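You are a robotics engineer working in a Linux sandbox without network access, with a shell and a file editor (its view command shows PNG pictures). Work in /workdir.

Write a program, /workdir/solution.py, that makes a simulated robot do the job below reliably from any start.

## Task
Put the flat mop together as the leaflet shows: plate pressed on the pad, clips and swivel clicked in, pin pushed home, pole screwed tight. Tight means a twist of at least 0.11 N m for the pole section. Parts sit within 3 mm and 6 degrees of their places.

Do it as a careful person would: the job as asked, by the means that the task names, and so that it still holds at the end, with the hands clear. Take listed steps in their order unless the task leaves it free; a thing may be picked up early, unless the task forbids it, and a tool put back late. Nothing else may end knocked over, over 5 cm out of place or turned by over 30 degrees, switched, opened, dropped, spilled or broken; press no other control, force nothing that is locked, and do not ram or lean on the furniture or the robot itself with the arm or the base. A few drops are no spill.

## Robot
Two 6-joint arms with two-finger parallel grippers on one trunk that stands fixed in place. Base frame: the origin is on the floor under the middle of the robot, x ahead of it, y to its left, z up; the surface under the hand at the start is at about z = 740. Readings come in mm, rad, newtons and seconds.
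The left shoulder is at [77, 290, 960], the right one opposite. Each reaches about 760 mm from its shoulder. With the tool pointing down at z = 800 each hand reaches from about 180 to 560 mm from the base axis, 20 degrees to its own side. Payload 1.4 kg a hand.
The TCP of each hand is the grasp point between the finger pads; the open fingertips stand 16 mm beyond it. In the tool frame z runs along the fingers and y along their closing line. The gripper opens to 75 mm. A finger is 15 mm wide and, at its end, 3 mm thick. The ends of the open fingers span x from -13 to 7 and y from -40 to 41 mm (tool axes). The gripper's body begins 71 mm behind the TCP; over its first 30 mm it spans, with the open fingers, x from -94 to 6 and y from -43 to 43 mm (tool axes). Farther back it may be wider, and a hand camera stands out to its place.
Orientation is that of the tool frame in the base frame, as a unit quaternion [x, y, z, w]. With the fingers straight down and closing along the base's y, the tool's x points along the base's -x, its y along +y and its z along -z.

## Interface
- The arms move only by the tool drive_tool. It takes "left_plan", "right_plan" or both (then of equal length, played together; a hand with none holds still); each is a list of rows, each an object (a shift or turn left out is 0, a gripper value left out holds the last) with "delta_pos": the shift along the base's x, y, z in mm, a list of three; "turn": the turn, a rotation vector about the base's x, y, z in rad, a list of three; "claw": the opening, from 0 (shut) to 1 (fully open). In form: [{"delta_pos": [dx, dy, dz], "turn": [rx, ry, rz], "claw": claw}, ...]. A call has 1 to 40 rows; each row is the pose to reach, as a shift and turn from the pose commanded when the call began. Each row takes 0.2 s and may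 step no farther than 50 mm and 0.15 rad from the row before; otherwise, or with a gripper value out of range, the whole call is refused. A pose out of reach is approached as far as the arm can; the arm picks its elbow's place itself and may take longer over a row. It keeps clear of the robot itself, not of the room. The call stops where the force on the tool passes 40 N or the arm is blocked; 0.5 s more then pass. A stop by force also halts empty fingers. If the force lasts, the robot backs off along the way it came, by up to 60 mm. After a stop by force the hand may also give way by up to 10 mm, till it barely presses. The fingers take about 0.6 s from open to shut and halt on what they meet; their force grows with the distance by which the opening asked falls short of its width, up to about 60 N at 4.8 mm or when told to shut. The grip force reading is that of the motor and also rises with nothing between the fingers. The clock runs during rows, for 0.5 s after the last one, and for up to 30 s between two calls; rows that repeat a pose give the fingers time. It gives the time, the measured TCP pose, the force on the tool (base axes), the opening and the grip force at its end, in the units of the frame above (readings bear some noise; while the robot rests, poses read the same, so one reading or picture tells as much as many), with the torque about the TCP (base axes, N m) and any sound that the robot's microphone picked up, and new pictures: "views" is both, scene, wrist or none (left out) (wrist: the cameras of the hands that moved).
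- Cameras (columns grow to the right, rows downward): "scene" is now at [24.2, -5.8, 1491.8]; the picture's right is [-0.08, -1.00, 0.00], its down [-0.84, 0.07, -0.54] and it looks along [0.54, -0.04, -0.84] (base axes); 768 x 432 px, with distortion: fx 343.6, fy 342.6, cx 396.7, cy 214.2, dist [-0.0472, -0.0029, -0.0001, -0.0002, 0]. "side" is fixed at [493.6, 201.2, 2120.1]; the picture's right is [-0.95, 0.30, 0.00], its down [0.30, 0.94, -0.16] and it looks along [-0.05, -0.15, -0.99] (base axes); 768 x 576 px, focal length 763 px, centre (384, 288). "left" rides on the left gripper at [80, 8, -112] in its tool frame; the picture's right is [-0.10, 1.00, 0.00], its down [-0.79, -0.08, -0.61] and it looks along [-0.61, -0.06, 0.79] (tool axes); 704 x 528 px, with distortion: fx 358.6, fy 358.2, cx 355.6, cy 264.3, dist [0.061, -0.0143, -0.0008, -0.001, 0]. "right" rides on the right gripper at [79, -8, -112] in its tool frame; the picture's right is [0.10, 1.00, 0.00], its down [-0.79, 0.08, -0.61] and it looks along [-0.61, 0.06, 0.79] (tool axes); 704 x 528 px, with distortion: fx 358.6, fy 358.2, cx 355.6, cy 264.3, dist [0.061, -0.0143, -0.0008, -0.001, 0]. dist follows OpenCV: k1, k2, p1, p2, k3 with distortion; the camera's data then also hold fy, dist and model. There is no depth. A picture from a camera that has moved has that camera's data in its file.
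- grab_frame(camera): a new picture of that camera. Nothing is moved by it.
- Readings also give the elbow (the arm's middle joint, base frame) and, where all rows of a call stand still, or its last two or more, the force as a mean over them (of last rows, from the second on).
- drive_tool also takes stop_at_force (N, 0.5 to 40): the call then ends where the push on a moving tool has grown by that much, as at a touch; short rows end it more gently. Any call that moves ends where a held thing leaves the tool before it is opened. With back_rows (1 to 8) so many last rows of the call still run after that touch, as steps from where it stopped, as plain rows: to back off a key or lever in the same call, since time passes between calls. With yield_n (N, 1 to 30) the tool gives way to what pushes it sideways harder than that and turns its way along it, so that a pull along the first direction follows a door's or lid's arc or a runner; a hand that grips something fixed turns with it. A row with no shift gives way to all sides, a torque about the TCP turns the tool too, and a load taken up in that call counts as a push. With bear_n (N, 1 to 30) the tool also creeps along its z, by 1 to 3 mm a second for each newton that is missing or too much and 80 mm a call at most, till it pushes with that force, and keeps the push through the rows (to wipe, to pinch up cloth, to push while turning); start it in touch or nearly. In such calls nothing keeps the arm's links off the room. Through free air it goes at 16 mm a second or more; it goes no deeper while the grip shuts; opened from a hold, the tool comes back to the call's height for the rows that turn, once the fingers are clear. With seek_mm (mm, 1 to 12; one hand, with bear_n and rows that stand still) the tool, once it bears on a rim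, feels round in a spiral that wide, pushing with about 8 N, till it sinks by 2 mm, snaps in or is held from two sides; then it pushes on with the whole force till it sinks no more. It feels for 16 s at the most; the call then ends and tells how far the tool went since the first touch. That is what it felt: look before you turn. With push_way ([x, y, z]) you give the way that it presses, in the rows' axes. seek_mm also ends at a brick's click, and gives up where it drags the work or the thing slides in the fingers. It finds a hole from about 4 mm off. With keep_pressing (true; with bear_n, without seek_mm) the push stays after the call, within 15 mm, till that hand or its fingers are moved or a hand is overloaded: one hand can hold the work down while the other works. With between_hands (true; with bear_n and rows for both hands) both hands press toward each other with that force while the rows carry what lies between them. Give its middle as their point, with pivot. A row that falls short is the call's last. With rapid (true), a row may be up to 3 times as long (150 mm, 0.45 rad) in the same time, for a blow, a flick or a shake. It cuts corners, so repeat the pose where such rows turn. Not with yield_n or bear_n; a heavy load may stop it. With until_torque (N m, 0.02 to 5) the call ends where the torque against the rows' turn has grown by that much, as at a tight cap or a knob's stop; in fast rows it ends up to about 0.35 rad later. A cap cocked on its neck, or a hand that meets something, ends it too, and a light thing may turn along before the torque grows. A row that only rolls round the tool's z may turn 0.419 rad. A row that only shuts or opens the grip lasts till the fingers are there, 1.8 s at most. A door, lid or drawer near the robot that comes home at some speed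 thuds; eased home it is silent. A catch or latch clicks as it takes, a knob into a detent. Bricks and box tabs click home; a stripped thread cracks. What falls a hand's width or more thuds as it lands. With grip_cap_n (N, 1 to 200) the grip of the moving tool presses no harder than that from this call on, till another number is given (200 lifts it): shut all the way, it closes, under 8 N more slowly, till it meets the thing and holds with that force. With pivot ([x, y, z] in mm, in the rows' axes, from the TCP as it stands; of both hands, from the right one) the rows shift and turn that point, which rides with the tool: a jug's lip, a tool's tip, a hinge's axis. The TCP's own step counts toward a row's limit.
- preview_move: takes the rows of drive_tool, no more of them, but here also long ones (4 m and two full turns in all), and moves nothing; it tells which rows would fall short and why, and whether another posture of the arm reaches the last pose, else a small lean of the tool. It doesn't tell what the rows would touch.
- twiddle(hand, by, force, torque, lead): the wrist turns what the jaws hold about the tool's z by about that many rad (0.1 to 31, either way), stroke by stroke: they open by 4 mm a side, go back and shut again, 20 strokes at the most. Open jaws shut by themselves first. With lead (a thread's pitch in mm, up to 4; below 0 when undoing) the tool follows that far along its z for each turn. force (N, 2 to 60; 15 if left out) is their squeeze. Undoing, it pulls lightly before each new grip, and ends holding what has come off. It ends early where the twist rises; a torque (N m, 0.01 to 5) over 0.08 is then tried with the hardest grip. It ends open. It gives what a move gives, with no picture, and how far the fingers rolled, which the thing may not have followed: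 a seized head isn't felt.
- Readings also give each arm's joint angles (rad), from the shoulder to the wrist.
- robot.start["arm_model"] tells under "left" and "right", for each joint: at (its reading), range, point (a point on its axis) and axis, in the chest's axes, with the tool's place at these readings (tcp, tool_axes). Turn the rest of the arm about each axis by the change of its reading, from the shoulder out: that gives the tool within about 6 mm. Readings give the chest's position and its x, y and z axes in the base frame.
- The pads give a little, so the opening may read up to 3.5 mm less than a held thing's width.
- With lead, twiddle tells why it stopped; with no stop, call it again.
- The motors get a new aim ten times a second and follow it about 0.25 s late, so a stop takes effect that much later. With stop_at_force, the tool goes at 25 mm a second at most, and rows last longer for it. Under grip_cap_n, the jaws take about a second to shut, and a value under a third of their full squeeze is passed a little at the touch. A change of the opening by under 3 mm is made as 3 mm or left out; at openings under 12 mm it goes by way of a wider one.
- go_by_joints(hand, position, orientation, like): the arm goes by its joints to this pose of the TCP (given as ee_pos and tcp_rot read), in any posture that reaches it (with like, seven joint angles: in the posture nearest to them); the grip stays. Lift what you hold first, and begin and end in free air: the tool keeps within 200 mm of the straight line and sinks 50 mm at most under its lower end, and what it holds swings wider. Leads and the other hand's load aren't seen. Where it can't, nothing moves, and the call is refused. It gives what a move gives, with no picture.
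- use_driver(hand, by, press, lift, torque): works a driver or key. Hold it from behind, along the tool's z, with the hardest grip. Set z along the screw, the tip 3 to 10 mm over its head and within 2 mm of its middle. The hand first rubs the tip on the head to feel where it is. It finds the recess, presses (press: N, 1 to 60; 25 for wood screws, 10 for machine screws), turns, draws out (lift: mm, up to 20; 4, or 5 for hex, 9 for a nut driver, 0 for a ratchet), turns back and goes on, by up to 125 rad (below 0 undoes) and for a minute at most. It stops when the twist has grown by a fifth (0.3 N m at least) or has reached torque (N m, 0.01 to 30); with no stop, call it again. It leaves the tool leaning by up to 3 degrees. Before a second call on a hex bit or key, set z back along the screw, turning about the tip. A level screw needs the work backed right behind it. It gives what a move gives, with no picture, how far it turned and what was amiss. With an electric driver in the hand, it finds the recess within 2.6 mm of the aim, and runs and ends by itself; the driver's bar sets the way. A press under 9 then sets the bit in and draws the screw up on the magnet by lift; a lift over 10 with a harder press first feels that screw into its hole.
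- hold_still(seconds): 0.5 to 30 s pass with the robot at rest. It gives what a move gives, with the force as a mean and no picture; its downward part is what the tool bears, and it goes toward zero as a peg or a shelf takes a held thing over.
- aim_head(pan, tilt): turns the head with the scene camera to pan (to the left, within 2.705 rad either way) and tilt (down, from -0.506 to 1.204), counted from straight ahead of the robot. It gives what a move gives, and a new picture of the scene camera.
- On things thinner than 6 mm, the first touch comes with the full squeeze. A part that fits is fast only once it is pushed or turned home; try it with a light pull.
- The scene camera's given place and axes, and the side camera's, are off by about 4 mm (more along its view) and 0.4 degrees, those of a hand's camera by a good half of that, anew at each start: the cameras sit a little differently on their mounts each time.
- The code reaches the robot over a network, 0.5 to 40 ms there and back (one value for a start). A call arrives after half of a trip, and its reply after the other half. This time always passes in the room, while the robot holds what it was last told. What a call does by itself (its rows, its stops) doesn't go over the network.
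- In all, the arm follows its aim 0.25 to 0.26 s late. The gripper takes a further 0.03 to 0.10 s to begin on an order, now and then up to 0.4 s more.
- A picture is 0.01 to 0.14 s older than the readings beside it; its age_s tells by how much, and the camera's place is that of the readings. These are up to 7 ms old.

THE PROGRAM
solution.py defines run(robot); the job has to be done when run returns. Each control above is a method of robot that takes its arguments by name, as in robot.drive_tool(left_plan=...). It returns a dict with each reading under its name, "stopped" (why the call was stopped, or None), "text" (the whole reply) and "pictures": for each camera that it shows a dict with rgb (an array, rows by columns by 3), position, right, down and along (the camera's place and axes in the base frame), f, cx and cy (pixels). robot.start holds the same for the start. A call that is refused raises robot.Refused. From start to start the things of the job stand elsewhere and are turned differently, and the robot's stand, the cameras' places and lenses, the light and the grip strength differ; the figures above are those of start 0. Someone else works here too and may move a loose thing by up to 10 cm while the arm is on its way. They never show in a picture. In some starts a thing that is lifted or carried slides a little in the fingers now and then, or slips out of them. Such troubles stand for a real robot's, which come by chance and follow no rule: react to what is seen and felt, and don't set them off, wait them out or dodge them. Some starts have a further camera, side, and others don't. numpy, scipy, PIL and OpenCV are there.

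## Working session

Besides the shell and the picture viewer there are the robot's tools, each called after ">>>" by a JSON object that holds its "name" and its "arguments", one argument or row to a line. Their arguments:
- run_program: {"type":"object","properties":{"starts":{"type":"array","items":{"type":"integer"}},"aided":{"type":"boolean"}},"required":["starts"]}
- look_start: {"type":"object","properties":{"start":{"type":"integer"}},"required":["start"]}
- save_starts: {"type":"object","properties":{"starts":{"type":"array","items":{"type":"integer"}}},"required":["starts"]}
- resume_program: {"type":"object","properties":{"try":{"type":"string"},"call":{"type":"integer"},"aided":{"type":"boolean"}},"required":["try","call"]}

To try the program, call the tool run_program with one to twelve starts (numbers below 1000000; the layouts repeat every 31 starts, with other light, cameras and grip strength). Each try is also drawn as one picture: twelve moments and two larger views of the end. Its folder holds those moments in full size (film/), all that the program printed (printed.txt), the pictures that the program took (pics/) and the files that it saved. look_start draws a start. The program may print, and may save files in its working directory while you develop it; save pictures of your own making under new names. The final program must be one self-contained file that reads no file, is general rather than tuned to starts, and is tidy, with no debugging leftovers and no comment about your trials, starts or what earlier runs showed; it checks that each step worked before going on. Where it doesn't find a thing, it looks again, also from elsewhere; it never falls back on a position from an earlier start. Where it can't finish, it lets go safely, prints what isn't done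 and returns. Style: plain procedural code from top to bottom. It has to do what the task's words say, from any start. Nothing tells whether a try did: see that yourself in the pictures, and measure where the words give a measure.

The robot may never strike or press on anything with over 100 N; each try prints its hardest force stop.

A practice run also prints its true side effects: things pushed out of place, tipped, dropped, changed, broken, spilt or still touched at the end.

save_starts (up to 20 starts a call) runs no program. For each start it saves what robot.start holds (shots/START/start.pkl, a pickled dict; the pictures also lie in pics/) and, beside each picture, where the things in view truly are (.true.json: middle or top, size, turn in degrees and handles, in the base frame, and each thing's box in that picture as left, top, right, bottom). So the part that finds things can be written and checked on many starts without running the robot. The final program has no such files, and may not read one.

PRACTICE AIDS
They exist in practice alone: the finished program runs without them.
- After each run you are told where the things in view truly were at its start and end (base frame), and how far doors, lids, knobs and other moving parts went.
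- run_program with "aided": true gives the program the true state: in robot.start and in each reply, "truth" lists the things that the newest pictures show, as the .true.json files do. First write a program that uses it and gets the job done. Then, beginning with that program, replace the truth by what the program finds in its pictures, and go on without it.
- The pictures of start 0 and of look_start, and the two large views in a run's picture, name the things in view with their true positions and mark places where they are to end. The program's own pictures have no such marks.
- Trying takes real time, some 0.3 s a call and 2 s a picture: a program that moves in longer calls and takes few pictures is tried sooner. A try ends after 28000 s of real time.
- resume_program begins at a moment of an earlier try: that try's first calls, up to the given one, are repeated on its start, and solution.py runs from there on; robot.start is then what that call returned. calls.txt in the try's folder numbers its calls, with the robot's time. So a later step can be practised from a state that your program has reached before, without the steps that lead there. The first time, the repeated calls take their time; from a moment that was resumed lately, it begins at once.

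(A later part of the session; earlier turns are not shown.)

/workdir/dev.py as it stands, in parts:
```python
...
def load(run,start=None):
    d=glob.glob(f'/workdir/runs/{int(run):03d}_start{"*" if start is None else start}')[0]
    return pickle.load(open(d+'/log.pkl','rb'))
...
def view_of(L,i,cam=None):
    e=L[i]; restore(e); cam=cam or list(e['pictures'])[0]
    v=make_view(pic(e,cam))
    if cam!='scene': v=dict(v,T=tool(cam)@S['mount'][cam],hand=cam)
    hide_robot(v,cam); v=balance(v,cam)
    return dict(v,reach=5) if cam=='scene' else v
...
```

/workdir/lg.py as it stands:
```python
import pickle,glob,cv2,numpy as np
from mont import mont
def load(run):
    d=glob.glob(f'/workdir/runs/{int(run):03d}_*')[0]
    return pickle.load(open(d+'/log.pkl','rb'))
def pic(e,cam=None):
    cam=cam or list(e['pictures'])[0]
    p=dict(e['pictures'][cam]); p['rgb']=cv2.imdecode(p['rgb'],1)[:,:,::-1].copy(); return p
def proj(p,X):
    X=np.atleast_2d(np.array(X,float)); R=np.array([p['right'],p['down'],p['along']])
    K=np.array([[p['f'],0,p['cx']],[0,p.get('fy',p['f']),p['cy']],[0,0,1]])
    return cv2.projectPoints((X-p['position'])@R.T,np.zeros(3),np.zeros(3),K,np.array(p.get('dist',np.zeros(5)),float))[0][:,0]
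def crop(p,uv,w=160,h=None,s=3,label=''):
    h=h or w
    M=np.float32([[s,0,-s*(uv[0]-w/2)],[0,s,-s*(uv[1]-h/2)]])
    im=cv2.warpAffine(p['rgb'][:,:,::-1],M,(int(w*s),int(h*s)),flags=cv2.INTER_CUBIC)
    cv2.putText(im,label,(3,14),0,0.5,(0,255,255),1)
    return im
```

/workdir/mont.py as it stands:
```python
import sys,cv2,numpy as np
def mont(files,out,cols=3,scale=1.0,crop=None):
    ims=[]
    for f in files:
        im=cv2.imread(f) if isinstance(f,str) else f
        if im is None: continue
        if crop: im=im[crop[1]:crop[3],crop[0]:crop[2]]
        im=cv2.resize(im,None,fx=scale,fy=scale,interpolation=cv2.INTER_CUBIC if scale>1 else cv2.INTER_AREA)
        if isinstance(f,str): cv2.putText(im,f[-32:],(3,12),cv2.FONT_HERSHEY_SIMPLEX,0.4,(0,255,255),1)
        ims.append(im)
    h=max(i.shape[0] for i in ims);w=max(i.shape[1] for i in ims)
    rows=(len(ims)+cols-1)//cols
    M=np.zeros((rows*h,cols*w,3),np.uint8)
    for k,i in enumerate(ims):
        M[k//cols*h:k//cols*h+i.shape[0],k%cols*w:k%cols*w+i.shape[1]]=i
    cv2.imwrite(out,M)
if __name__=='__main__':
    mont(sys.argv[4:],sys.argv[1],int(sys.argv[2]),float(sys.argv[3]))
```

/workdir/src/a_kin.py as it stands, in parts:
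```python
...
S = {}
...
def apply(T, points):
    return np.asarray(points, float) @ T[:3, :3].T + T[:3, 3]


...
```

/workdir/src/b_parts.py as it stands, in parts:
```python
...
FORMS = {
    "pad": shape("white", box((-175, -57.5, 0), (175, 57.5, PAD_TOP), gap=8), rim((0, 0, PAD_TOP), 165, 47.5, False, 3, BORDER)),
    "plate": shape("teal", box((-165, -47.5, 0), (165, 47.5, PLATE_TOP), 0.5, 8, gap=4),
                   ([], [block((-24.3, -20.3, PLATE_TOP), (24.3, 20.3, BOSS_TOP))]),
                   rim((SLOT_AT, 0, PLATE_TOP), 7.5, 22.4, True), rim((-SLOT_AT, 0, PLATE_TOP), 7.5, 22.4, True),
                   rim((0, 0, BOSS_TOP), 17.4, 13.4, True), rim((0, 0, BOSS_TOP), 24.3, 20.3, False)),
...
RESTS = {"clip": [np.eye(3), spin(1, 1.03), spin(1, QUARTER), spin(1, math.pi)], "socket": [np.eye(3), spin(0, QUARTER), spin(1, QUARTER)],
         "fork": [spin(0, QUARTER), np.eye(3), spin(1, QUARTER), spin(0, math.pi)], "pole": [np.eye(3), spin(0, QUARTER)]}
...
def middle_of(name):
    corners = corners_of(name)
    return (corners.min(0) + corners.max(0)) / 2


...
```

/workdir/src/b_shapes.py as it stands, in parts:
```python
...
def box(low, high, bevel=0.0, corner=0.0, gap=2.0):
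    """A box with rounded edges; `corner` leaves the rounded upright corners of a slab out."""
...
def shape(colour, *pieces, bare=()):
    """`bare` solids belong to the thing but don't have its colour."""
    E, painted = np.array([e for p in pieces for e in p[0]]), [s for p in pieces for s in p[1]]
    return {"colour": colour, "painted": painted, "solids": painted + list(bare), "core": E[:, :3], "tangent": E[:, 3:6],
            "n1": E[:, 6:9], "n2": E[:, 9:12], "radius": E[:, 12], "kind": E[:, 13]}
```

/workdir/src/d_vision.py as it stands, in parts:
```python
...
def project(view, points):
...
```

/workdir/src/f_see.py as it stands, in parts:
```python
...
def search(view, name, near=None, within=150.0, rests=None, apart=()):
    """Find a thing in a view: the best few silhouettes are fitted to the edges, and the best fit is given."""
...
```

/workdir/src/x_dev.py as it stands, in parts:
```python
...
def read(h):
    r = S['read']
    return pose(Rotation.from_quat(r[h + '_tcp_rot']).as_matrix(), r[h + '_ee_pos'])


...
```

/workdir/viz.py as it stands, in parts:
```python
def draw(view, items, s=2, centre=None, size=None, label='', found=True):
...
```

```bash
cd /workdir; cat src/j_steps.py src/e5.py src/x_log.py src/x_dog.py dev.py p.sh mk.sh ed.py; python3 tab.py | cut -c1-200
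```

```text
# ---------------------------------------------------------------- the steps of the leaflet

FORK_SEAT = pose(None, (0, 0, PLATE_TOP))
SEATS = {"clip": [pose(None, (s * SLOT_AT, 0, PLATE_TOP - 7.3)) for s in (1, -1)], "fork": [FORK_SEAT],
         "socket": [shifted(FORK_SEAT, (HOLE_AT - 14) * UP)],
         "pin": [pose(spin(2, a)) @ pose(None, (0, -13, PLATE_TOP + HOLE_AT)) for a in (0, math.pi)],
         "pole": [shifted(FORK_SEAT, (HOLE_AT + 70 - 20) * UP)]}


def prepare():
    clear_the_view()
    call("aim_head", pan=0.0, tilt=1.0)
    view = head_view()
    find_table(view)
    missing = survey(view, THINGS)
    note('survey', missing, S['dbg'])
    plate_may_have_moved(2.0, 0.5)
    for hand in HANDS:
        calibrate(hand)
    note('x', (S['x'][:28] * np.tile(np.r_[1, 1, 1, [57.3] * 11], 2)).round(1))


def watch(hand, point, name, toward, distance=(200, 280), slope=(35, 55)):
    """Bring the other hand's camera to see a point where this hand works. Tells whether it could."""
    S["busy"].add(hand)
    q, _ = viewpoint(OTHER[hand], point, name, distance, slope=slope, toward=toward)
    if q is not None:
        travel(OTHER[hand], q, 75.0)
        S["busy"].add(OTHER[hand])
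    return q is not None


def lay_plate():
    inspect("pad")
    hand, goal = fetch("plate", lambda: twins("plate", shifted(level(S["at"]["pad"], TABLE), PAD_TOP * UP)))
    seat, other = inv(level(S["at"]["pad"], TABLE)) @ goal, OTHER[hand]
    carry(hand, shifted(goal, 30 * UP))
    end = goal[:3, 0] * np.sign(goal[1, 0] * SIDE[other])
    watching = watch(hand, goal[:3, 3] + 125 * end, "plate", 0.7 * EX - end, (220, 300))
    outside = (lambda: hand_view(other)) if watching else head_view
    own, side = hand_view(hand), dict(outside(), loose=belief(4, 0.6) if watching else belief(8, 0.5))
    pad = body([(FORMS["pad"], np.eye(4))], S["at"]["pad"], belief((4, 4, 1.5), (0.3, 0.3, 1.5)))
    plate, pad = fit([own, side], [held_body(hand), pad], surroundings("plate", "pad"), (16, 12, 9, 7, 5, 3, 2, 2))
    note('hover', watching, round(plate['score'], 2), round(pad['score'], 2), round(pad['count']), D(twist(plate['T'], pad['T'] @ seat)), np.sqrt(np.diag(pad['cov']))[:3], truly('pad', 'plate'))
    if pad["score"] < 0.4:
        raise Trouble("the pad isn't where it was seen")
    goal = pad["T"] @ seat
    note_grip(hand, plate["T"])
    reach(hand, tool_for(hand, shifted(goal, 13 * UP)), 1.5, 2)
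    plate = fit([dict(outside(), T=side["T"])], [held_body(hand)], surroundings("plate", "pad"))[0]
    note('plate', round(plate['score'], 2), D(twist(plate['T'], goal)), D(twist(plate['T'], S['at']['plate'])), truly('pad', 'plate'))
    note_grip(hand, plate["T"])
    close_in(hand, tool_for(hand, goal), -UP, 0.7)
    advance(hand, -7 * UP, 5)
    plate = fit([dict(outside(), T=side["T"])], [held_body(hand)], surroundings("plate", "pad"))[0]
    note('landed', round(plate['score'], 2), D(twist(plate['T'], goal)), S['force'][hand], truly('pad', 'plate'))
    T = tool(hand)
    press(hand, T, -32 * UP)
    press(hand, T, 0 * UP, ramp=8)
    slide(hand, shifted(T, 25 * UP), free=False)
    view = dict(outside(), T=side["T"])
    plate = fit([view], [held_body(hand)], surroundings("plate", "pad"))[0]
    left = fit_one(view, FORMS["pad"], pad["T"], belief(1, 0.3), [(FORMS["plate"], plate["T"])], (4, 3, 2))
    note('lifted', round(plate['score'], 2), round(left['score'], 2), round(left['count']), truly('pad', 'plate'))
    S["seat"]["pad"] = inv(seat)
    S["busy"].clear()


def bench_cost(places):
    """How awkward it is for the later steps to have the mop lie at these places."""
    grid = np.array([(x, y, 3) for x in np.linspace(-170, 170, 12) for y in (-52, 0, 52)])
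    points = grid @ places[:, :3, :3].transpose(0, 2, 1) + places[:, None, :3, 3]
    room = gaps(points, np.full(len(grid), 6.0), obstacles(("plate", "pad")), 70.0)
    cost = (np.linalg.norm((places[:, :2, 3] - (400, -15)) / (55, 60), axis=1) ** 2 + (places[:, 0, 0] / 0.3) ** 2
            + 6 * (1 - room / 70) ** 2 + 20 * np.maximum(0, 1 - table_margin(points).min(1) / 25))
    return np.where((room > 12) & (table_margin(points).min(1) > 0), cost, np.inf)


def move_to_bench():
    """Set the mop down where both hands can work on it."""
    hand = holder_of("plate")
    places = np.array([pose(spin(2, s * QUARTER + a), (x, y, plate_height())) for x in range(330, 541, 15) for y in range(-140, 101, 20)
                       for a in (-0.3, -0.15, 0, 0.15, 0.3) for s in (1, -1)])
    cost = bench_cost(places) + 0.5 * np.abs(wrap(np.arctan2(places[:, 1, 0], places[:, 0, 0]) - heading(S["at"]["plate"])))
    T = tool_for(hand, places)
    for poses in (T, shifted(T, 25 * UP), shifted(T, -STANDOFF * T[:, :3, 2])):
        cost[~joints_for(hand, poses, 0.07)[1]] = np.inf
    note('bench', places[cost.argmin()][:3, 3], cost.min())
    set_down(hand, places[cost.argmin()] if np.isfinite(cost.min()) else level(S["at"]["plate"], plate_height()))


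def sight_seat(hand, seat):
    """Measure the held part and the mop in one picture. Gives the part's goal as that picture shows it."""
    view, name = hand_view(hand), S["load"][hand][0]
    sight_plate(view)
    held, mop = fit([view], [held_body(hand), body(mop_pieces(), S["at"]["plate"], belief((2.5, 2.5, 2), (0.4, 0.4, 0.7)))],
                    surroundings(name, "plate", *S["seat"]))
    note_grip(hand, held["T"])
    note('seat', name, round(held['score'], 2), round(mop['score'], 2), D(twist(inv(mop['T'] @ seat) @ held['T'], np.eye(4))), 'sd', np.sqrt(np.diag(held['cov']))[:3], np.sqrt(np.diag(mop['cov']))[:3])
    return mop["T"] @ seat


def push_in(name, seats, depth, firm=True):
    inspect("plate")
    hand, goal = fetch(name, lambda: [T for seat in seats for T in twins(name, S["at"]["plate"] @ seat)], depth=depth + 22)
    seat = min((T for seat in seats for T in twins(name, seat)), key=lambda T: np.abs(S["at"]["plate"] @ T - goal).sum())
    carry(hand, shifted(S["at"]["plate"] @ seat, (depth + 20) * UP))
    goal = sight_seat(hand, seat)
    for attempt in range(6):
        reach(hand, tool_for(hand, shifted(goal, (depth + 12) * UP)), 1.5, 2)
        goal = sight_seat(hand, seat)
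        close_in(hand, tool_for(hand, shifted(goal, depth * UP)), -UP, 0.6)
        advance(hand, -10 * UP, 5)
        note('down', D(twist(S['at'][name], goal)), S['force'][hand])
        if S["at"][name][2, 3] - goal[2, 3] < depth - 2:
            slide(hand, tool_for(hand, shifted(goal, -UP)), 3.0, free=False)
        goal = sight_seat(hand, seat)
        if S["at"][name][2, 3] - goal[2, 3] < depth - 2.5:
            break
    S["sounds"].clear()
    for force in (4, 8, 12, 16, 20, 25, 32) if firm else (3, 6):
        T = tool_for(hand, shifted(goal, UP * (S["at"][name][2, 3] - goal[2, 3]) / 2))
        press(hand, T, -force * UP)
        note('press', force, D(twist(S['at'][name], goal)), S['force'][hand])
        if S["sounds"]:
            break
    press(hand, tool(hand), 0 * UP, ramp=8)
    sight_seat(hand, seat)
    let_go(hand)
    hand_view(hand)
    note(truly('plate', kind_of(name)))
    S["seat"][name] = seat
    put("plate", S["at"]["plate"])
    plate_may_have_moved(2, 0.5)
    return seat


def attempt(step, *arguments):
    for _ in range(3):
        try:
            note('STEP', step.__name__, arguments[:1])
            return step(*arguments)
        except Trouble as trouble:
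            note('TROUBLE', trouble)
            if any(S["load"].values()):
                raise
            S["busy"].clear()
            look_round()
            inspect("plate")
    raise Trouble("gave up")


def run(robot):
    start_dog(); robot = Spy(robot); begin(robot)
    try:
        prepare()
        attempt(lay_plate)
        move_to_bench()
        seat = attempt(push_in, "clip1", SEATS["clip"], 8)
        attempt(push_in, "clip2", [T for T in SEATS["clip"] if T[0, 3] * seat[0, 3] < 0], 8)
        attempt(push_in, "fork", SEATS["fork"], 13)
        attempt(push_in, "socket", SEATS["socket"], 26, False)
        note('STEP pin')
        inspect("plate")
    except Trouble as e:
        note('TROUBLE', e)
    finally:
        finish()


# ---- development logging
import pickle
LOG = []
np.set_printoptions(precision=2, suppress=True, linewidth=170)


class Spy:
    def __init__(self, robot):
        self.robot = robot; self.start = robot.start; self.Refused = robot.Refused
        self.keep('start', {}, robot.start)

    def keep(self, name, kw, r):
        e = {k: v for k, v in r.items() if k not in ('pictures', 'text')}
        e['pictures'] = {c: dict(p, rgb=cv2.imencode('.jpg', p['rgb'][:, :, ::-1], [cv2.IMWRITE_JPEG_QUALITY, 97, cv2.IMWRITE_JPEG_SAMPLING_FACTOR, cv2.IMWRITE_JPEG_SAMPLING_FACTOR_444])[1]) for c, p in r.get('pictures', {}).items()}
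        e['call'] = name; e['kw'] = kw
        e['S'] = pickle.loads(pickle.dumps({k: v for k, v in S.items() if k not in ('robot', 'views')}))
        LOG.append(e)

    def __getattr__(self, name):
        def f(**kw):
            _DOG['in_call'] = True
            try: r = getattr(self.robot, name)(**kw)
            finally: _DOG.update(in_call=False, t=time.time())
            self.keep(name, kw, r)
            extra = {k: v for k, v in r.items() if k not in self.start and k not in ('stopped', 'text', 'taken', 'pictures', 'truth') and 'allow a turn' not in k and 'mean force' not in k}
            if extra or r.get('stopped'): note('REPLY', name, r.get('stopped'), extra)
            return r
        return f


np.set_printoptions(legacy='1.25')


def note(*a):
    t = [e['time'] for e in LOG if 'time' in e]
    print(f'[{len(LOG) - 1} t={t[-1]:.0f}]', *a, flush=True)


def finish():
    print(' ' * 2600)
    _DOG['done'] = True
    print('real time', round(time.time() - _DOG['t0']), 'cpu', round(time.process_time()), 'calls', len(LOG), 'pictures', sum(len(e['pictures']) for e in LOG))
    pickle.dump(LOG, open('log.pkl', 'wb'))


def truth_things(r):
    names = {'mop pad': 'pad', 'mop plate': 'plate', 'pole socket': 'socket', 'hinge pin': 'pin', 'end clip': 'clip', 'swivel fork': 'fork', 'pole section': 'pole', 'mop parts holder': 'holder', 'mop leaflet': 'leaflet'}
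    out = {}
    for t in r['truth']:
        n = names[t['name']]; R = spin(2, math.radians(t['yaw']))
        mid = {'pin': (0, 5.5, 0)}.get(n, (0, 0, t['size'][2] / 2))
        if n == 'fork' and t['tilt'] > 45: R = R @ spin(0, math.pi / 2)
        if n == 'clip': n += '2' if 'clip1' in out else '1'
        out[n] = pose(R, np.array(t['centre']) - R @ mid)
    return out


def truly(*names):
    r = [e for e in LOG if e.get('truth')]
    return ' '.join(f"<{t['name'].split()[-1]} {t['centre']} {t['yaw']} {t['tilt']}>" for t in r[-1]['truth'] if any(n in t['name'] for n in names)) if r else ''


def D(d):
    return np.asarray(d) * (1, 1, 1, 57.3, 57.3, 57.3)


def resume_state(robot):
    import base64, zlib
    S.clear(); S.update(pickle.loads(zlib.decompress(base64.b64decode(STATE)))); S.setdefault('width', {}); S['robot'] = robot; take_readings(robot.start)

# ---- development watchdog
import threading as _th, ctypes as _ct
_DOG = {'t': time.time(), 'in_call': False, 'n': 0, 't0': time.time(), 'limit': 2400}


class Watchdog(BaseException):
    pass


def _watch(ident):
    while not _DOG.get('done'):
        _th.Event().wait(2)
        if (not _DOG['in_call'] and time.time() - _DOG['t'] > 150) or time.time() - _DOG['t0'] > _DOG['limit']:
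            _ct.pythonapi.PyThreadState_SetAsyncExc(_ct.c_ulong(ident), _ct.py_object(Watchdog))
            _DOG['t'] = time.time(); _DOG['t0'] += 60


def start_dog():
    _DOG.update(t=time.time(), t0=time.time(), done=False)
    _th.Thread(target=_watch, args=(_th.get_ident(),), daemon=True).start()
import sys,pickle,glob
for f in ('a_kin','b_shapes','b_parts','c_plan','d_vision','e_robot','f_see','g_find','h_grasp','x_dog','x_log'):
    exec(open(f'/workdir/src/{f}.py').read())
from lg import pic,crop
from mont import mont
exec(open('/workdir/viz.py').read())
def load(run,start=None):
    d=glob.glob(f'/workdir/runs/{int(run):03d}_start{"*" if start is None else start}')[0]
    return pickle.load(open(d+'/log.pkl','rb'))
def restore(e):
    S.clear(); S.update(pickle.loads(pickle.dumps(e['S']))); take_readings(e)
def view_of(L,i,cam=None):
    e=L[i]; restore(e); cam=cam or list(e['pictures'])[0]
    v=make_view(pic(e,cam))
    if cam!='scene': v=dict(v,T=tool(cam)@S['mount'][cam],hand=cam)
    hide_robot(v,cam); v=balance(v,cam)
    return dict(v,reach=5) if cam=='scene' else v
def note(*a): print(*a)
def rectify(v,T,z,x0,x1,y0,y1,s=4,grid=10):
    xs,ys=np.meshgrid(np.arange(x0,x1,1/s),np.arange(y1,y0,-1/s))
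    uv=project(v,apply(T,np.column_stack([xs.ravel(),ys.ravel(),np.full(xs.size,z)]))).reshape(*xs.shape,2).astype(np.float32)
    im=np.clip(cv2.remap(v['rgb'],uv,None,cv2.INTER_CUBIC)[:,:,::-1]*1.2,0,255).astype(np.uint8).copy()
    for x in np.arange(math.ceil(x0/grid)*grid,x1,grid):
        for y in np.arange(math.ceil(y0/grid)*grid,y1,grid): cv2.circle(im,(round((x-x0)*s),round((y1-y)*s)),1,(0,0,255),-1)
    return im
def show(L,i,names,s=2,size=(230,200),label=None,after=True):
    v=view_of(L,i); at=L[i+1]['S']['at'] if after and i+1<len(L) else S['at']
    c=project(v,apply(at[names[0]],middle_of(names[0]))[None])[0]
    c=np.clip(c,np.array(size)/2,np.array(v['free'].shape[::-1])-np.array(size)/2)
    return draw(v,[(form_of(n),at[n]) for n in names],s,c,size,label or str(i))
#!/bin/bash
# p.sh RUN START [from-pattern] : compact printed log
f=$(ls -d /workdir/runs/$(printf %03d $((10#$1)))_start$2)/printed.txt
sed -n "/${3:-.}/,\$p" $f | grep -v -e calibrate -e '^ *$' -e 'survey \[\]' -e '\] x \[' | sed -e 's/array//g' -e 's/  */ /g' -e 's/\.0\([], ]\)/\1/g' | cut -c1-${W:-210}
#!/bin/bash
cd /workdir; cat $(for f in "$@"; do echo src/$f.py; done) > solution.py
def sub(f,a,b,cnt=1):
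    s=open(f'/workdir/src/{f}.py').read(); assert a in s,(f,a); open(f'/workdir/src/{f}.py','w').write(s.replace(a,b) if cnt==0 else s.replace(a,b,cnt))
def span(f,a,b,new):
    s=open(f'/workdir/src/{f}.py').read(); i=s.index(a); j=s.index(b,i+1) if b else len(s); open(f'/workdir/src/{f}.py','w').write(s[:i]+new+s[j:])
 0 clip(396,226) clip(539,362) pin(327,-330) pad(515,-30,y-90) plate(352,-10,y-82) pole(508,-353) SOCK(485,-92,791,t0) fork(476,206) 
 1 clip(269,143) clip(501,179) pin(233,-350) pad(452,-125,y-95) plate(252,-83,y-85) pole(325,-470) SOCK(311,-317,782,t0) fork(353,156) 
 2 clip(303,447) clip(559,294) pin(349,-328) pad(504,46,y103) plate(335,-13,y-89) pole(449,-341) SOCK(453,-73,782,t0) fork(436,327) 
 3 clip(265,194) clip(335,376) pin(524,-323) pad(422,-52,y-99) plate(242,-43,y-97) pole(341,-396) SOCK(438,-520,782,t0) fork(455,202) 
 4 clip(257,358) clip(315,411) pin(219,-156) pad(432,26,y93) plate(265,102,y-92) pole(442,-287) SOCK(292,-196,782,t0) fork(467,267) 
 5 clip(479,292) clip(573,246) pin(633,-11) pad(503,24,y-89) plate(364,4,y-89) pole(510,-315) SOCK(501,37,791,t0) fork(363,303) 
 6 clip(326,300) clip(343,146) pin(295,-503) pad(510,-115,y-98) plate(314,-120,y-84) pole(475,-440) SOCK(464,-161,791,t0) fork(486,183) 
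 7 clip(348,302) clip(484,413) pin(350,-240) pad(523,58,y-83) plate(334,76,y-90) pole(499,-265) SOCK(617,-258,782,t0) fork(462,308) 
 8 clip(408,342) clip(444,261) pin(484,-367) pad(646,-30,y104) plate(443,-7,y-77) pole(609,-401) SOCK(393,-232,782,t0) fork(594,200) 
 9 clip(326,311) clip(430,413) pin(292,-197) pad(522,16,y106) plate(304,90,y-86) pole(530,-352) SOCK(432,-22,782,t0) fork(575,314) 
10 clip(306,364) clip(380,285) pin(278,-290) pad(534,151,y-91) plate(352,-35,y86) pole(561,-235) SOCK(623,-247,782,t0) fork(504,410) 
11 clip(271,63) clip(528,52) pin(398,-549) pad(394,-91,y-90) plate(243,-152,y-92) pole(429,-450) SOCK(352,-86,791,t0) fork(397,213) 
12 clip(348,321) clip(497,478) pin(327,-307) pad(452,75,y-95) plate(289,-3,y-87) pole(510,-300) SOCK(346,-9,763,t66) fork(459,321) 
13 clip(257,278) clip(443,195) pin(314,-385) pad(401,-52,y-90) plate(245,-15,y78) pole(442,-468) SOCK(337,-328,782,t0) fork(401,316) 
14 clip(184,-76) clip(339,324) pin(541,-473) pad(419,-19,y-98) plate(266,-88,y-88) pole(389,-356) SOCK(303,-349,782,t0) fork(256,138) 
15 clip(367,319) clip(630,106) pin(316,-485) pad(476,-134,y-94) plate(326,-98,y-91) pole(477,-453) SOCK(545,-496,782,t0) fork(387,184) 
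16 clip(470,317) clip(568,335) pin(519,-392) pad(516,50,y91) plate(373,33,y-85) pole(494,-304) SOCK(602,-177,782,t0) fork(462,447) 
17 clip(408,92) clip(509,234) pin(403,-373) pad(538,-150,y78) plate(340,-124,y-90) pole(591,-480) SOCK(568,-244,791,t0) fork(489,124) 
18 clip(389,372) clip(556,155) pin(199,-183) pad(447,-55,y-91) plate(259,154,y81) pole(498,-380) SOCK(233,-343,782,t0) fork(394,174) 
19 clip(263,431) clip(534,0) pin(320,-246) pad(418,35,y-91) plate(283,-30,y-93) pole(489,-354) SOCK(439,29,791,t0) fork(423,343) 
20 clip(523,94) clip(698,159) pin(409,-426) pad(489,-146,y-84) plate(340,-106,y-91) pole(603,-469) SOCK(443,-493,782,t0) fork(593,102) 
21 clip(304,349) clip(449,140) pin(313,-362) pad(478,-74,y-91) plate(324,5,y-87) pole(525,-404) SOCK(397,-360,782,t0) fork(553,162) 
22 clip(388,227) clip(481,342) pin(379,-284) pad(586,-11,y-91) plate(412,-39,y-83) pole(661,-393) SOCK(422,-359,782,t0) fork(517,254) 
23 clip(300,336) clip(352,238) pin(254,-94) pad(415,20,y-90) plate(219,121,y-86) pole(412,-296) SOCK(512,-67,782,t0) fork(393,343) 
24 clip(308,422) clip(434,292) pin(352,-261) pad(486,38,y73) plate(295,-40,y92) pole(482,-313) SOCK(521,57,791,t0) fork(584,307) 
25 clip(462,348) clip(555,290) pin(461,-210) pad(534,64,y-85) plate(359,179,y-87) pole(569,-315) SOCK(462,-283,782,t0) fork(677,419) 
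26 clip(252,204) clip(340,308) pin(292,-342) pad(415,-30,y-90) plate(263,-109,y-84) pole(464,-388) SOCK(372,-81,791,t0) fork(566,-69) 
27 clip(333,390) clip(415,393) pin(462,-218) pad(552,-5,y-86) plate(334,150,y87) pole(620,-350) SOCK(353,-254,782,t0) fork(501,370) 
28 clip(264,373) clip(448,228) pin(556,-331) pad(419,-40,y-88) plate(275,24,y-85) pole(327,-355) SOCK(415,-455,782,t0) fork(460,350) 
29 clip(270,205) clip(393,367) pin(507,-401) pad(511,93,y-87) plate(373,97,y-92) pole(441,-285) SOCK(238,-189,782,t0) fork(509,326) 
30 clip(254,516) clip(382,343) pin(376,-196) pad(427,101,y89) plate(261,31,y-84) pole(515,-278) SOCK(189,-199,782,t0) fork(240,352) 
```

```bash
cd /workdir; ./p.sh 15 3 "STEP push_in" | head -70; ls start0 start0/pics; cat start0/pics/000_scene.true.json 2>/dev/null | head -50
```

```text
[80 t=118] STEP push_in ('clip1',)
[85 t=128] spot clip1 (0.71, 60, 0.83, ([ 0.68, 2.79, 24.54, -178.96, -4.7 , -0.04]))
[85 t=128] TROUBLE the clip can't be taken as it lies
[89 t=139] STEP push_in ('clip1',)
[94 t=149] spot clip1 (0.65, 55, 0.88, ([ 0.75, 3.99, -2.52, 0.03, 0.09, -0.64]))
[94 t=149] plan clip1 left final 26 tilts [0.1 0. ] [410.26 93.65 752.7 ]
[96 t=152] spot clip1 (0.89, 74, 9, ([ 0.52, 0.08, 0.6 , 0.06, -0.16, 0.43]))
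[98 t=154] spot clip1 (0.88, 74, 9, ([ 0.22, -0.73, -0.1 , -0.1 , -0.23, -0.12]))
[99 t=155] at grasp [-0.13 0.05 -0.06 0.19 0.15 0.08]
[100 t=156] gripped clip1 25.1 26
[102 t=158] load clip1 0.86 36 [ 0.61 -0.12 0.61 -0.12 0.25 -0.14]
[104 t=162] seat clip1 0.92 0.75 [-1.59 -0.56 31.46 0.63 0.13 0.2 ] sd [0.48 0.43 0.6 ] [0.12 0.1 0.16]
[108 t=165] seat clip1 0.94 0.77 [-0.51 0.57 17.59 0.48 0.33 -0.15] sd [0.47 0.43 0.59] [0.13 0.11 0.15]
[113 t=170] close_in 0 [-0.34 -0.33 0. ] 1.7627953732998094
[114 t=171] down [-0.7 0.1 1.26 -0.11 -0.02 -0.03] [-0.6 0.1 3.5]
[116 t=172] seat clip1 0.91 0.77 [ 0.45 0.09 3.19 -2.21 -0.01 0.05] sd [0.46 0.42 0.55] [0.18 0.11 0.22]
[117 t=174] press 4 [ 0.24 1.73 2.44 0.52 -0.49 0.14] [-1.7 0.2 5.5]
[118 t=175] press 8 [ 0.51 1.74 1.93 0.58 -0.44 -0.06] [ 0.6 -0.2 10.5]
[119 t=176] press 12 [ 0.62 2.06 1.08 0.7 -0.32 -0.23] [-1. 0.5 13.4]
[120 t=178] REPLY drive_tool None {'heard': 'snap'}
[120 t=178] press 16 [ 0.06 2.08 -0.41 0.69 -0.28 -0.23] [-2.8 1.5 17.1]
[122 t=179] seat clip1 0.92 0.8 [ 0.22 0.77 1.29 0.97 -0.2 -0.3 ] sd [0.45 0.42 0.58] [0.16 0.11 0.2 ]
[125 t=182] <plate [386, -39, 761] -99 0> <clip [265, 194, 751] 87 0> <clip [406, 94, 764] -99 0>
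[125 t=182] STEP push_in ('clip2',)
[131 t=202] spot clip2 (0.85, 43, 0.74, ([-1.53, 6.86, 4.97, 65.17, -1.27, -3.43]))
[131 t=202] plan clip2 right relay 62 tilts [40.54 25. ] [250. 120. 740.]
[134 t=215] spot clip2 (0.7, 53, 9, ([-0.67, 7.9 , 0.75, -0.1 , -0.43, 3.94]))
[136 t=217] spot clip2 (0.64, 51, 9, ([-0.97, 3.24, -0.64, 0.15, -0.13, 0.36]))
[139 t=220] at grasp [-0.28 0.47 -0.09 0.16 0.22 -0. ]
[140 t=221] gripped clip2 62.1 62
[142 t=223] load clip2 0.56 34 [-2.68 -0. 1.39 -0.33 -3.04 0.12]
[143 t=225] REPLY drive_tool stopped in row 9 (right hand): the held thing left the tool; the commanded pose is now the measured one {'heard': 'thud', 'stopped in row 9 (right hand)': 'the held thing left the t
[143 t=225] TROUBLE stopped in row 9 (right hand): the held thing left the tool; the commanded pose is now the measured one
[143 t=225] TROUBLE stopped in row 9 (right hand): the held thing left the tool; the commanded pose is now the measured one
real time 176 cpu 11 calls 144 pictures 42
start0:
pics

start0/pics:
000_left.json
000_left.png
000_right.json
000_right.png
000_scene.json
000_scene.png
000_side.json
000_side.png
```

```bash
cd /workdir; ./p.sh 15 21 "STEP push_in" | head -60; ./p.sh 15 13 "STEP push_in" | head -60; cat runs/015_start13/calls.txt | tail -5
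```

```text
[79 t=119] STEP push_in ('clip1',)
[84 t=131] spot clip1 (0.73, 61, 0.89, ([-1.26, 0.55, -0.65, -0.01, 0.16, -0.35]))
[84 t=131] plan clip1 left final 26 tilts [0.16 0. ] [310.41 95.23 752.7 ]
[86 t=134] spot clip1 (0.95, 80, 9, ([ 0.17, -0.81, 0.69, -0.04, -0.33, -0.04]))
[88 t=135] spot clip1 (0.93, 79, 9, ([ 0.06, -0.52, -1.35, 0.07, -0.49, 0.17]))
[94 t=141] at grasp [-0.03 0.3 -1.87 0.01 0.02 0.09]
[95 t=142] gripped clip1 25.1 26
[97 t=144] load clip1 0.9 33 [ 0.06 0.05 -0.58 0.02 -0.02 -0.27]
[99 t=147] seat clip1 0.87 0.83 [-1.2 2.4 29.17 0.98 -0.37 -0.21] sd [0.58 0.31 0.72] [0.13 0.1 0.16]
[101 t=147] seat clip1 0.83 0.81 [-0.66 0.93 20.73 0.44 -0.36 0.01] sd [0.54 0.35 0.65] [0.14 0.1 0.16]
[104 t=150] close_in 0 [ 0.17 -0.01 0. ] 2.3985110019688136
[105 t=152] down [-0.39 0.27 1.73 0.1 0.2 0.1 ] [ 0.3 -0.8 4.6]
[107 t=153] seat clip1 0.86 0.77 [ 0.32 0.23 2.89 -0.78 0.02 -0.05] sd [0.56 0.3 0.66] [0.18 0.1 0.21]
[108 t=154] press 4 [-0.34 1.18 2.41 0.22 -0.59 -0.05] [-1.6 0.8 7.8]
[109 t=155] press 8 [-0.25 1.16 1.51 0.29 -0.51 -0.05] [-1.7 1.3 11. ]
[110 t=156] press 12 [-0.44 1.34 0.95 0.37 -0.4 -0.05] [-1.4 0.9 14.6]
[111 t=157] press 16 [-0.62 1.08 -0.17 0.57 -0.27 -0.11] [-1.3 0.6 17.5]
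[112 t=158] press 20 [-0.8 1.1 -0.56 0.59 -0.25 -0.06] [-0.4 -0.1 21. ]
[113 t=160] press 25 [-1.12 1.28 -1.38 0.6 -0.17 -0.11] [ 0.1 -0.7 25.5]
[114 t=161] press 32 [-3.15 3.22 -4.81 1.03 0.3 -0.13] [-0.2 -0.4 31. ]
[116 t=163] seat clip1 0.92 0.77 [ 0.44 0.77 1.51 1.36 -0.17 -0.17] sd [0.53 0.34 0.65] [0.16 0.1 0.18]
[117 t=164] REPLY drive_tool None {'heard': 'snap'}
[119 t=166] <plate [330, -37, 761] -82 0> <clip [311, 96, 764] 98 0> <clip [304, 349, 751] -71 0>
[119 t=166] STEP push_in ('clip2',)
[125 t=184] spot clip2 (0.69, 58, 0.82, ([-2.07, 0.77, -0.01, 0.03, 0.01, -0.02]))
[125 t=184] plan clip2 left final 26 tilts [10. 10.] [ 348.76 -171.95 752.7 ]
[127 t=186] spot clip2 (0.9, 72, 9, ([-0.24, -0.89, 0.41, 0.03, 0.05, -0.21]))
[129 t=188] spot clip2 (0.84, 67, 9, ([-0.39, -0.26, -0.03, -0.02, -0.04, -0.16]))
[132 t=191] at grasp [ 0. -0.16 -1.12 0.31 0.08 -0.03]
[133 t=192] gripped clip2 25.1 26
[135 t=194] load clip2 0.92 39 [ 0.19 0.01 -0.43 -0.04 -0.69 0.08]
[137 t=201] seat clip2 0.81 0.67 [-1.33 0. 29.93 1.33 -0.21 0.37] sd [0.37 0.39 0.56] [0.14 0.12 0.19]
[141 t=205] seat clip2 0.92 0.69 [-0.69 -3.9 14.86 -0.1 0.35 -0.35] sd [0.38 0.4 0.53] [0.16 0.14 0.25]
[158 t=223] TROUBLE the left hand doesn't keep its line
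[158 t=223] TROUBLE the left hand doesn't keep its line
real time 184 cpu 9 calls 159 pictures 40
[60 t=98] STEP push_in ('clip1',)
[65 t=110] spot clip1 (0.8, 67, 0.89, ([ 2.06, 0.68, 0.54, 0.05, -0.01, -0.24]))
[65 t=110] plan clip1 left final 26 tilts [0.04 0. ] [375.3 74.89 752.7 ]
[67 t=114] spot clip1 (0.87, 73, 9, ([ 1.31, -0.05, 0.42, 0.14, -0.02, 0.47]))
[69 t=116] spot clip1 (0.83, 70, 9, ([-0.75, -0.21, -0.91, 0.21, -0.04, -0.08]))
[70 t=117] at grasp [ 0.54 0.06 1.19 -0.25 -0.16 0.32]
[71 t=118] gripped clip1 25.1 26
[73 t=120] load clip1 0.85 37 [ 1.1 -0.13 0.09 -0.13 -0.2 -0.08]
[75 t=124] seat clip1 0.9 0.8 [-1.41 -1.01 30.27 1.17 0.07 -0.02] sd [0.44 0.41 0.56] [0.12 0.1 0.15]
[79 t=127] seat clip1 0.97 0.83 [ 1.17 1.12 16.07 0.17 -0.06 0.03] sd [0.43 0.4 0.53] [0.13 0.1 0.16]
[87 t=135] close_in 2 [-0.02 -0.21 0. ] 2.327212115642851
[88 t=137] down [-0.69 0.1 1.55 0.12 0.07 -0.17] [-0.7 0. 0.9]
[90 t=137] seat clip1 0.92 0.8 [ 0.49 0.57 1.94 0.2 -0.24 -0.06] sd [0.45 0.4 0.55] [0.16 0.1 0.2 ]
[91 t=139] press 4 [-0.01 0.97 1.27 0.26 0.13 0.03] [ 1.1 -0.8 7.3]
[92 t=140] press 8 [-0.48 1.02 0.57 0.35 0.17 -0. ] [ 0.6 -1.1 10.8]
[93 t=142] REPLY drive_tool None {'heard': 'snap'}
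[93 t=142] press 12 [-0.34 0.72 -1.17 0.21 -0.06 -0.06] [ 0.6 -0.3 13.2]
[95 t=143] seat clip1 0.9 0.79 [0.15 0.55 0.94 0.41 0.02 0.09] sd [0.46 0.41 0.56] [0.16 0.09 0.19]
[98 t=146] <plate [371, -57, 761] 90 0> <clip [257, 278, 751] 169 0> <clip [370, 78, 764] -90 0>
[98 t=146] STEP push_in ('clip2',)
[104 t=165] spot clip2 (0.78, 66, 0.85, ([-0.05, 5.98, -7.08, 5.92, 2.42, 0.78]))
[104 t=165] plan clip2 left relay 26 tilts [24.99 30. ] [350. 200. 740.]
[106 t=171] spot clip2 (0.8, 61, 9, ([ 0.92, -2.57, 6.25, -0.38, 0.05, 0.94]))
[108 t=172] spot clip2 (0.85, 65, 9, ([-0.34, -1.27, 0.72, -0.16, -0.04, -0.52]))
[111 t=175] at grasp [-0.06 -0.6 -0.28 -0.19 0.2 0.13]
[112 t=177] gripped clip2 25.8 26
[114 t=178] load clip2 0.82 29 [ 0.52 0.02 -0.51 -0.03 1.69 0.29]
[116 t=181] load clip2 0.91 32 [ 0.32 -0.03 0.02 0.11 0.96 -0.04]
[120 t=185] set down clip2 [0.77 0.72 0.54 0.09 0.06 0. ]
[123 t=188] spot clip2 (0.94, 72, 9, ([ 1.11, 0.8 , 0.68, 0.03, -0. , 0.81]))
[123 t=188] plan clip2 right final 26 tilts [25.03 25. ] [ 373.38 -194.05 752.7 ]
[126 t=200] spot clip2 (0.85, 71, 9, ([-1.35, -0.18, -0.7 , 0.49, -0.42, -0.78]))
[128 t=202] spot clip2 (0.8, 67, 9, ([ 1.54, 0.76, 0.05, 0.41, -0.24, -0.07]))
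[134 t=207] at grasp [ 0.56 0.17 -0.53 -0.02 -0.03 0.07]
[135 t=209] gripped clip2 25.1 26
[137 t=210] load clip2 0.55 19 [ 1. 0.29 -0.86 0.32 -0.63 0.21]
[139 t=215] seat clip2 0.71 0.76 [ 0.46 -1.56 29.12 0.16 -0.72 -0.02] sd [0.86 0.47 0.55] [0.17 0.08 0.12]
[140 t=216] REPLY drive_tool stopped in row 1 (right hand): the held thing left the tool; the commanded pose is now the measured one {'stopped in row 1 (right hand)': 'the held thing left the tool; the commande
[140 t=216] TROUBLE stopped in row 1 (right hand): the held thing left the tool; the commanded pose is now the measured one
[140 t=216] TROUBLE stopped in row 1 (right hand): the held thing left the tool; the commanded pose is now the measured one
real time 172 cpu 11 calls 141 pictures 44
136 210.1 s drive_tool
137 210.1 s grab_frame
138 215.2 s drive_tool
139 215.3 s grab_frame
140 216.4 s drive_tool
```

```bash
cd /workdir; cat > t15.py <<'EOF'
exec(open('dev.py').read())
old=FORMS['clip']
new=shape("grey", box((-13, -31, 7.7), (13, 31, 22), 3), box((-7, -22, 0), (7, 22, 9),0.5))
ims=[]
for st,i,n in ((3,85,'clip1'),(3,94,'clip1'),(3,131,'clip2'),(13,104,'clip2'),(21,84,'clip1'),(21,125,'clip2')):
    L=load(15,st)
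    for nm,f in (('old',old),('new',new)):
        FORMS['clip']=f
        v=view_of(L,i)
        out=[]
        for r in range(4):
            R=RESTS['clip']; RESTS['clip']=[R[r]]
            res=search(v,n,apply(S['at'][n],middle_of(n)),160)
            RESTS['clip']=R
            out.append(res and (round(res['score'],2),round(res['count']),round(res['match'],2)))
            if r==0: T=res['T']
        print(st,i,nm,out)
    c=project(v,apply(T,middle_of(n))[None])[0]
    ims.append(draw(v,[(new,T)],3,c,(130,110),f'{st} {i}'))
cv2.imwrite('v/a.png',np.vstack([np.hstack(ims[:3]),np.hstack(ims[3:])]))
EOF
rm -f v/a.png; python3 t15.py; cat viz.py
```

```text
3 85 old [(0.62, 52, 0.85), (0.71, 43, 0.8), (0.63, 37, 0.81), (0.64, 53, 0.91)]
3 85 new [(0.63, 53, 0.84), (0.64, 67, 0.82), (0.42, 38, 0.82), (0.63, 53, 0.92)]
3 94 old [(0.59, 50, 0.86), (0.68, 35, 0.77), (0.73, 43, 0.86), (0.6, 50, 0.88)]
3 94 new [(0.59, 50, 0.88), (0.54, 57, 0.85), (0.63, 66, 0.62), (0.71, 75, 0.88)]
3 131 old [(0.58, 49, 0.87), (0.82, 42, 0.76), (0.62, 37, 0.8), (0.58, 49, 0.84)]
3 131 new [(0.58, 49, 0.87), (0.52, 54, 0.84), (0.41, 37, 0.82), (0.66, 69, 0.83)]
13 104 old [(0.71, 57, 0.85), (0.78, 41, 0.63), (0.64, 38, 0.79), (0.69, 58, 0.84)]
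13 104 new [(0.72, 58, 0.64), (0.67, 70, 0.78), (0.48, 45, 0.78), (0.7, 59, 0.84)]
21 84 old [(0.67, 57, 0.89), (0.72, 37, 0.73), (0.68, 40, 0.82), (0.62, 52, 0.88)]
21 84 new [(0.67, 56, 0.9), (0.61, 64, 0.86), (0.48, 43, 0.84), (0.73, 76, 0.88)]
21 125 old [(0.64, 54, 0.82), (0.85, 44, 0.72), (0.65, 38, 0.79), (0.58, 49, 0.81)]
21 125 new [(0.64, 54, 0.82), (0.57, 60, 0.81), (0.4, 38, 0.8), (0.71, 75, 0.83)]
def draw(view, items, s=2, centre=None, size=None, label='', found=True):
    h, w = view['free'].shape
    if centre is None: centre, size = (w / 2, h / 2), (w, h)
    o = np.array(centre) - np.array(size) / 2
    M = np.float32([[s, 0, -s * o[0]], [0, s, -s * o[1]]])
    img = view['rgb'].copy(); img[view['free'] == 0, 0] += 30
    im = cv2.warpAffine(np.clip(img[:, :, ::-1], 0, 255).astype(np.uint8), M, (int(size[0] * s), int(size[1] * s)), flags=cv2.INTER_CUBIC)
    for it in items:
        form, T = it[:2]
        X, uv, n, k, _ = visible_edges(view, form, T, it[2] if len(it) > 2 else ())
        if not len(X): continue
        off, q = find_edges(view, form['colour'], uv, n, k, 3)
        for a, b, c in zip(uv, off, q):
            col = (0, 255, 0) if c > 0.3 and abs(b) < 0.8 else (0, 255, 255) if c > 0.3 else (255, 0, 255)
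            cv2.circle(im, tuple(np.round((a - o) * s * 8).astype(int)), 8, col, -1, cv2.LINE_AA, 3)
    cv2.putText(im, label, (3, 14), 0, 0.5, (0, 255, 255), 1)
    return im
```

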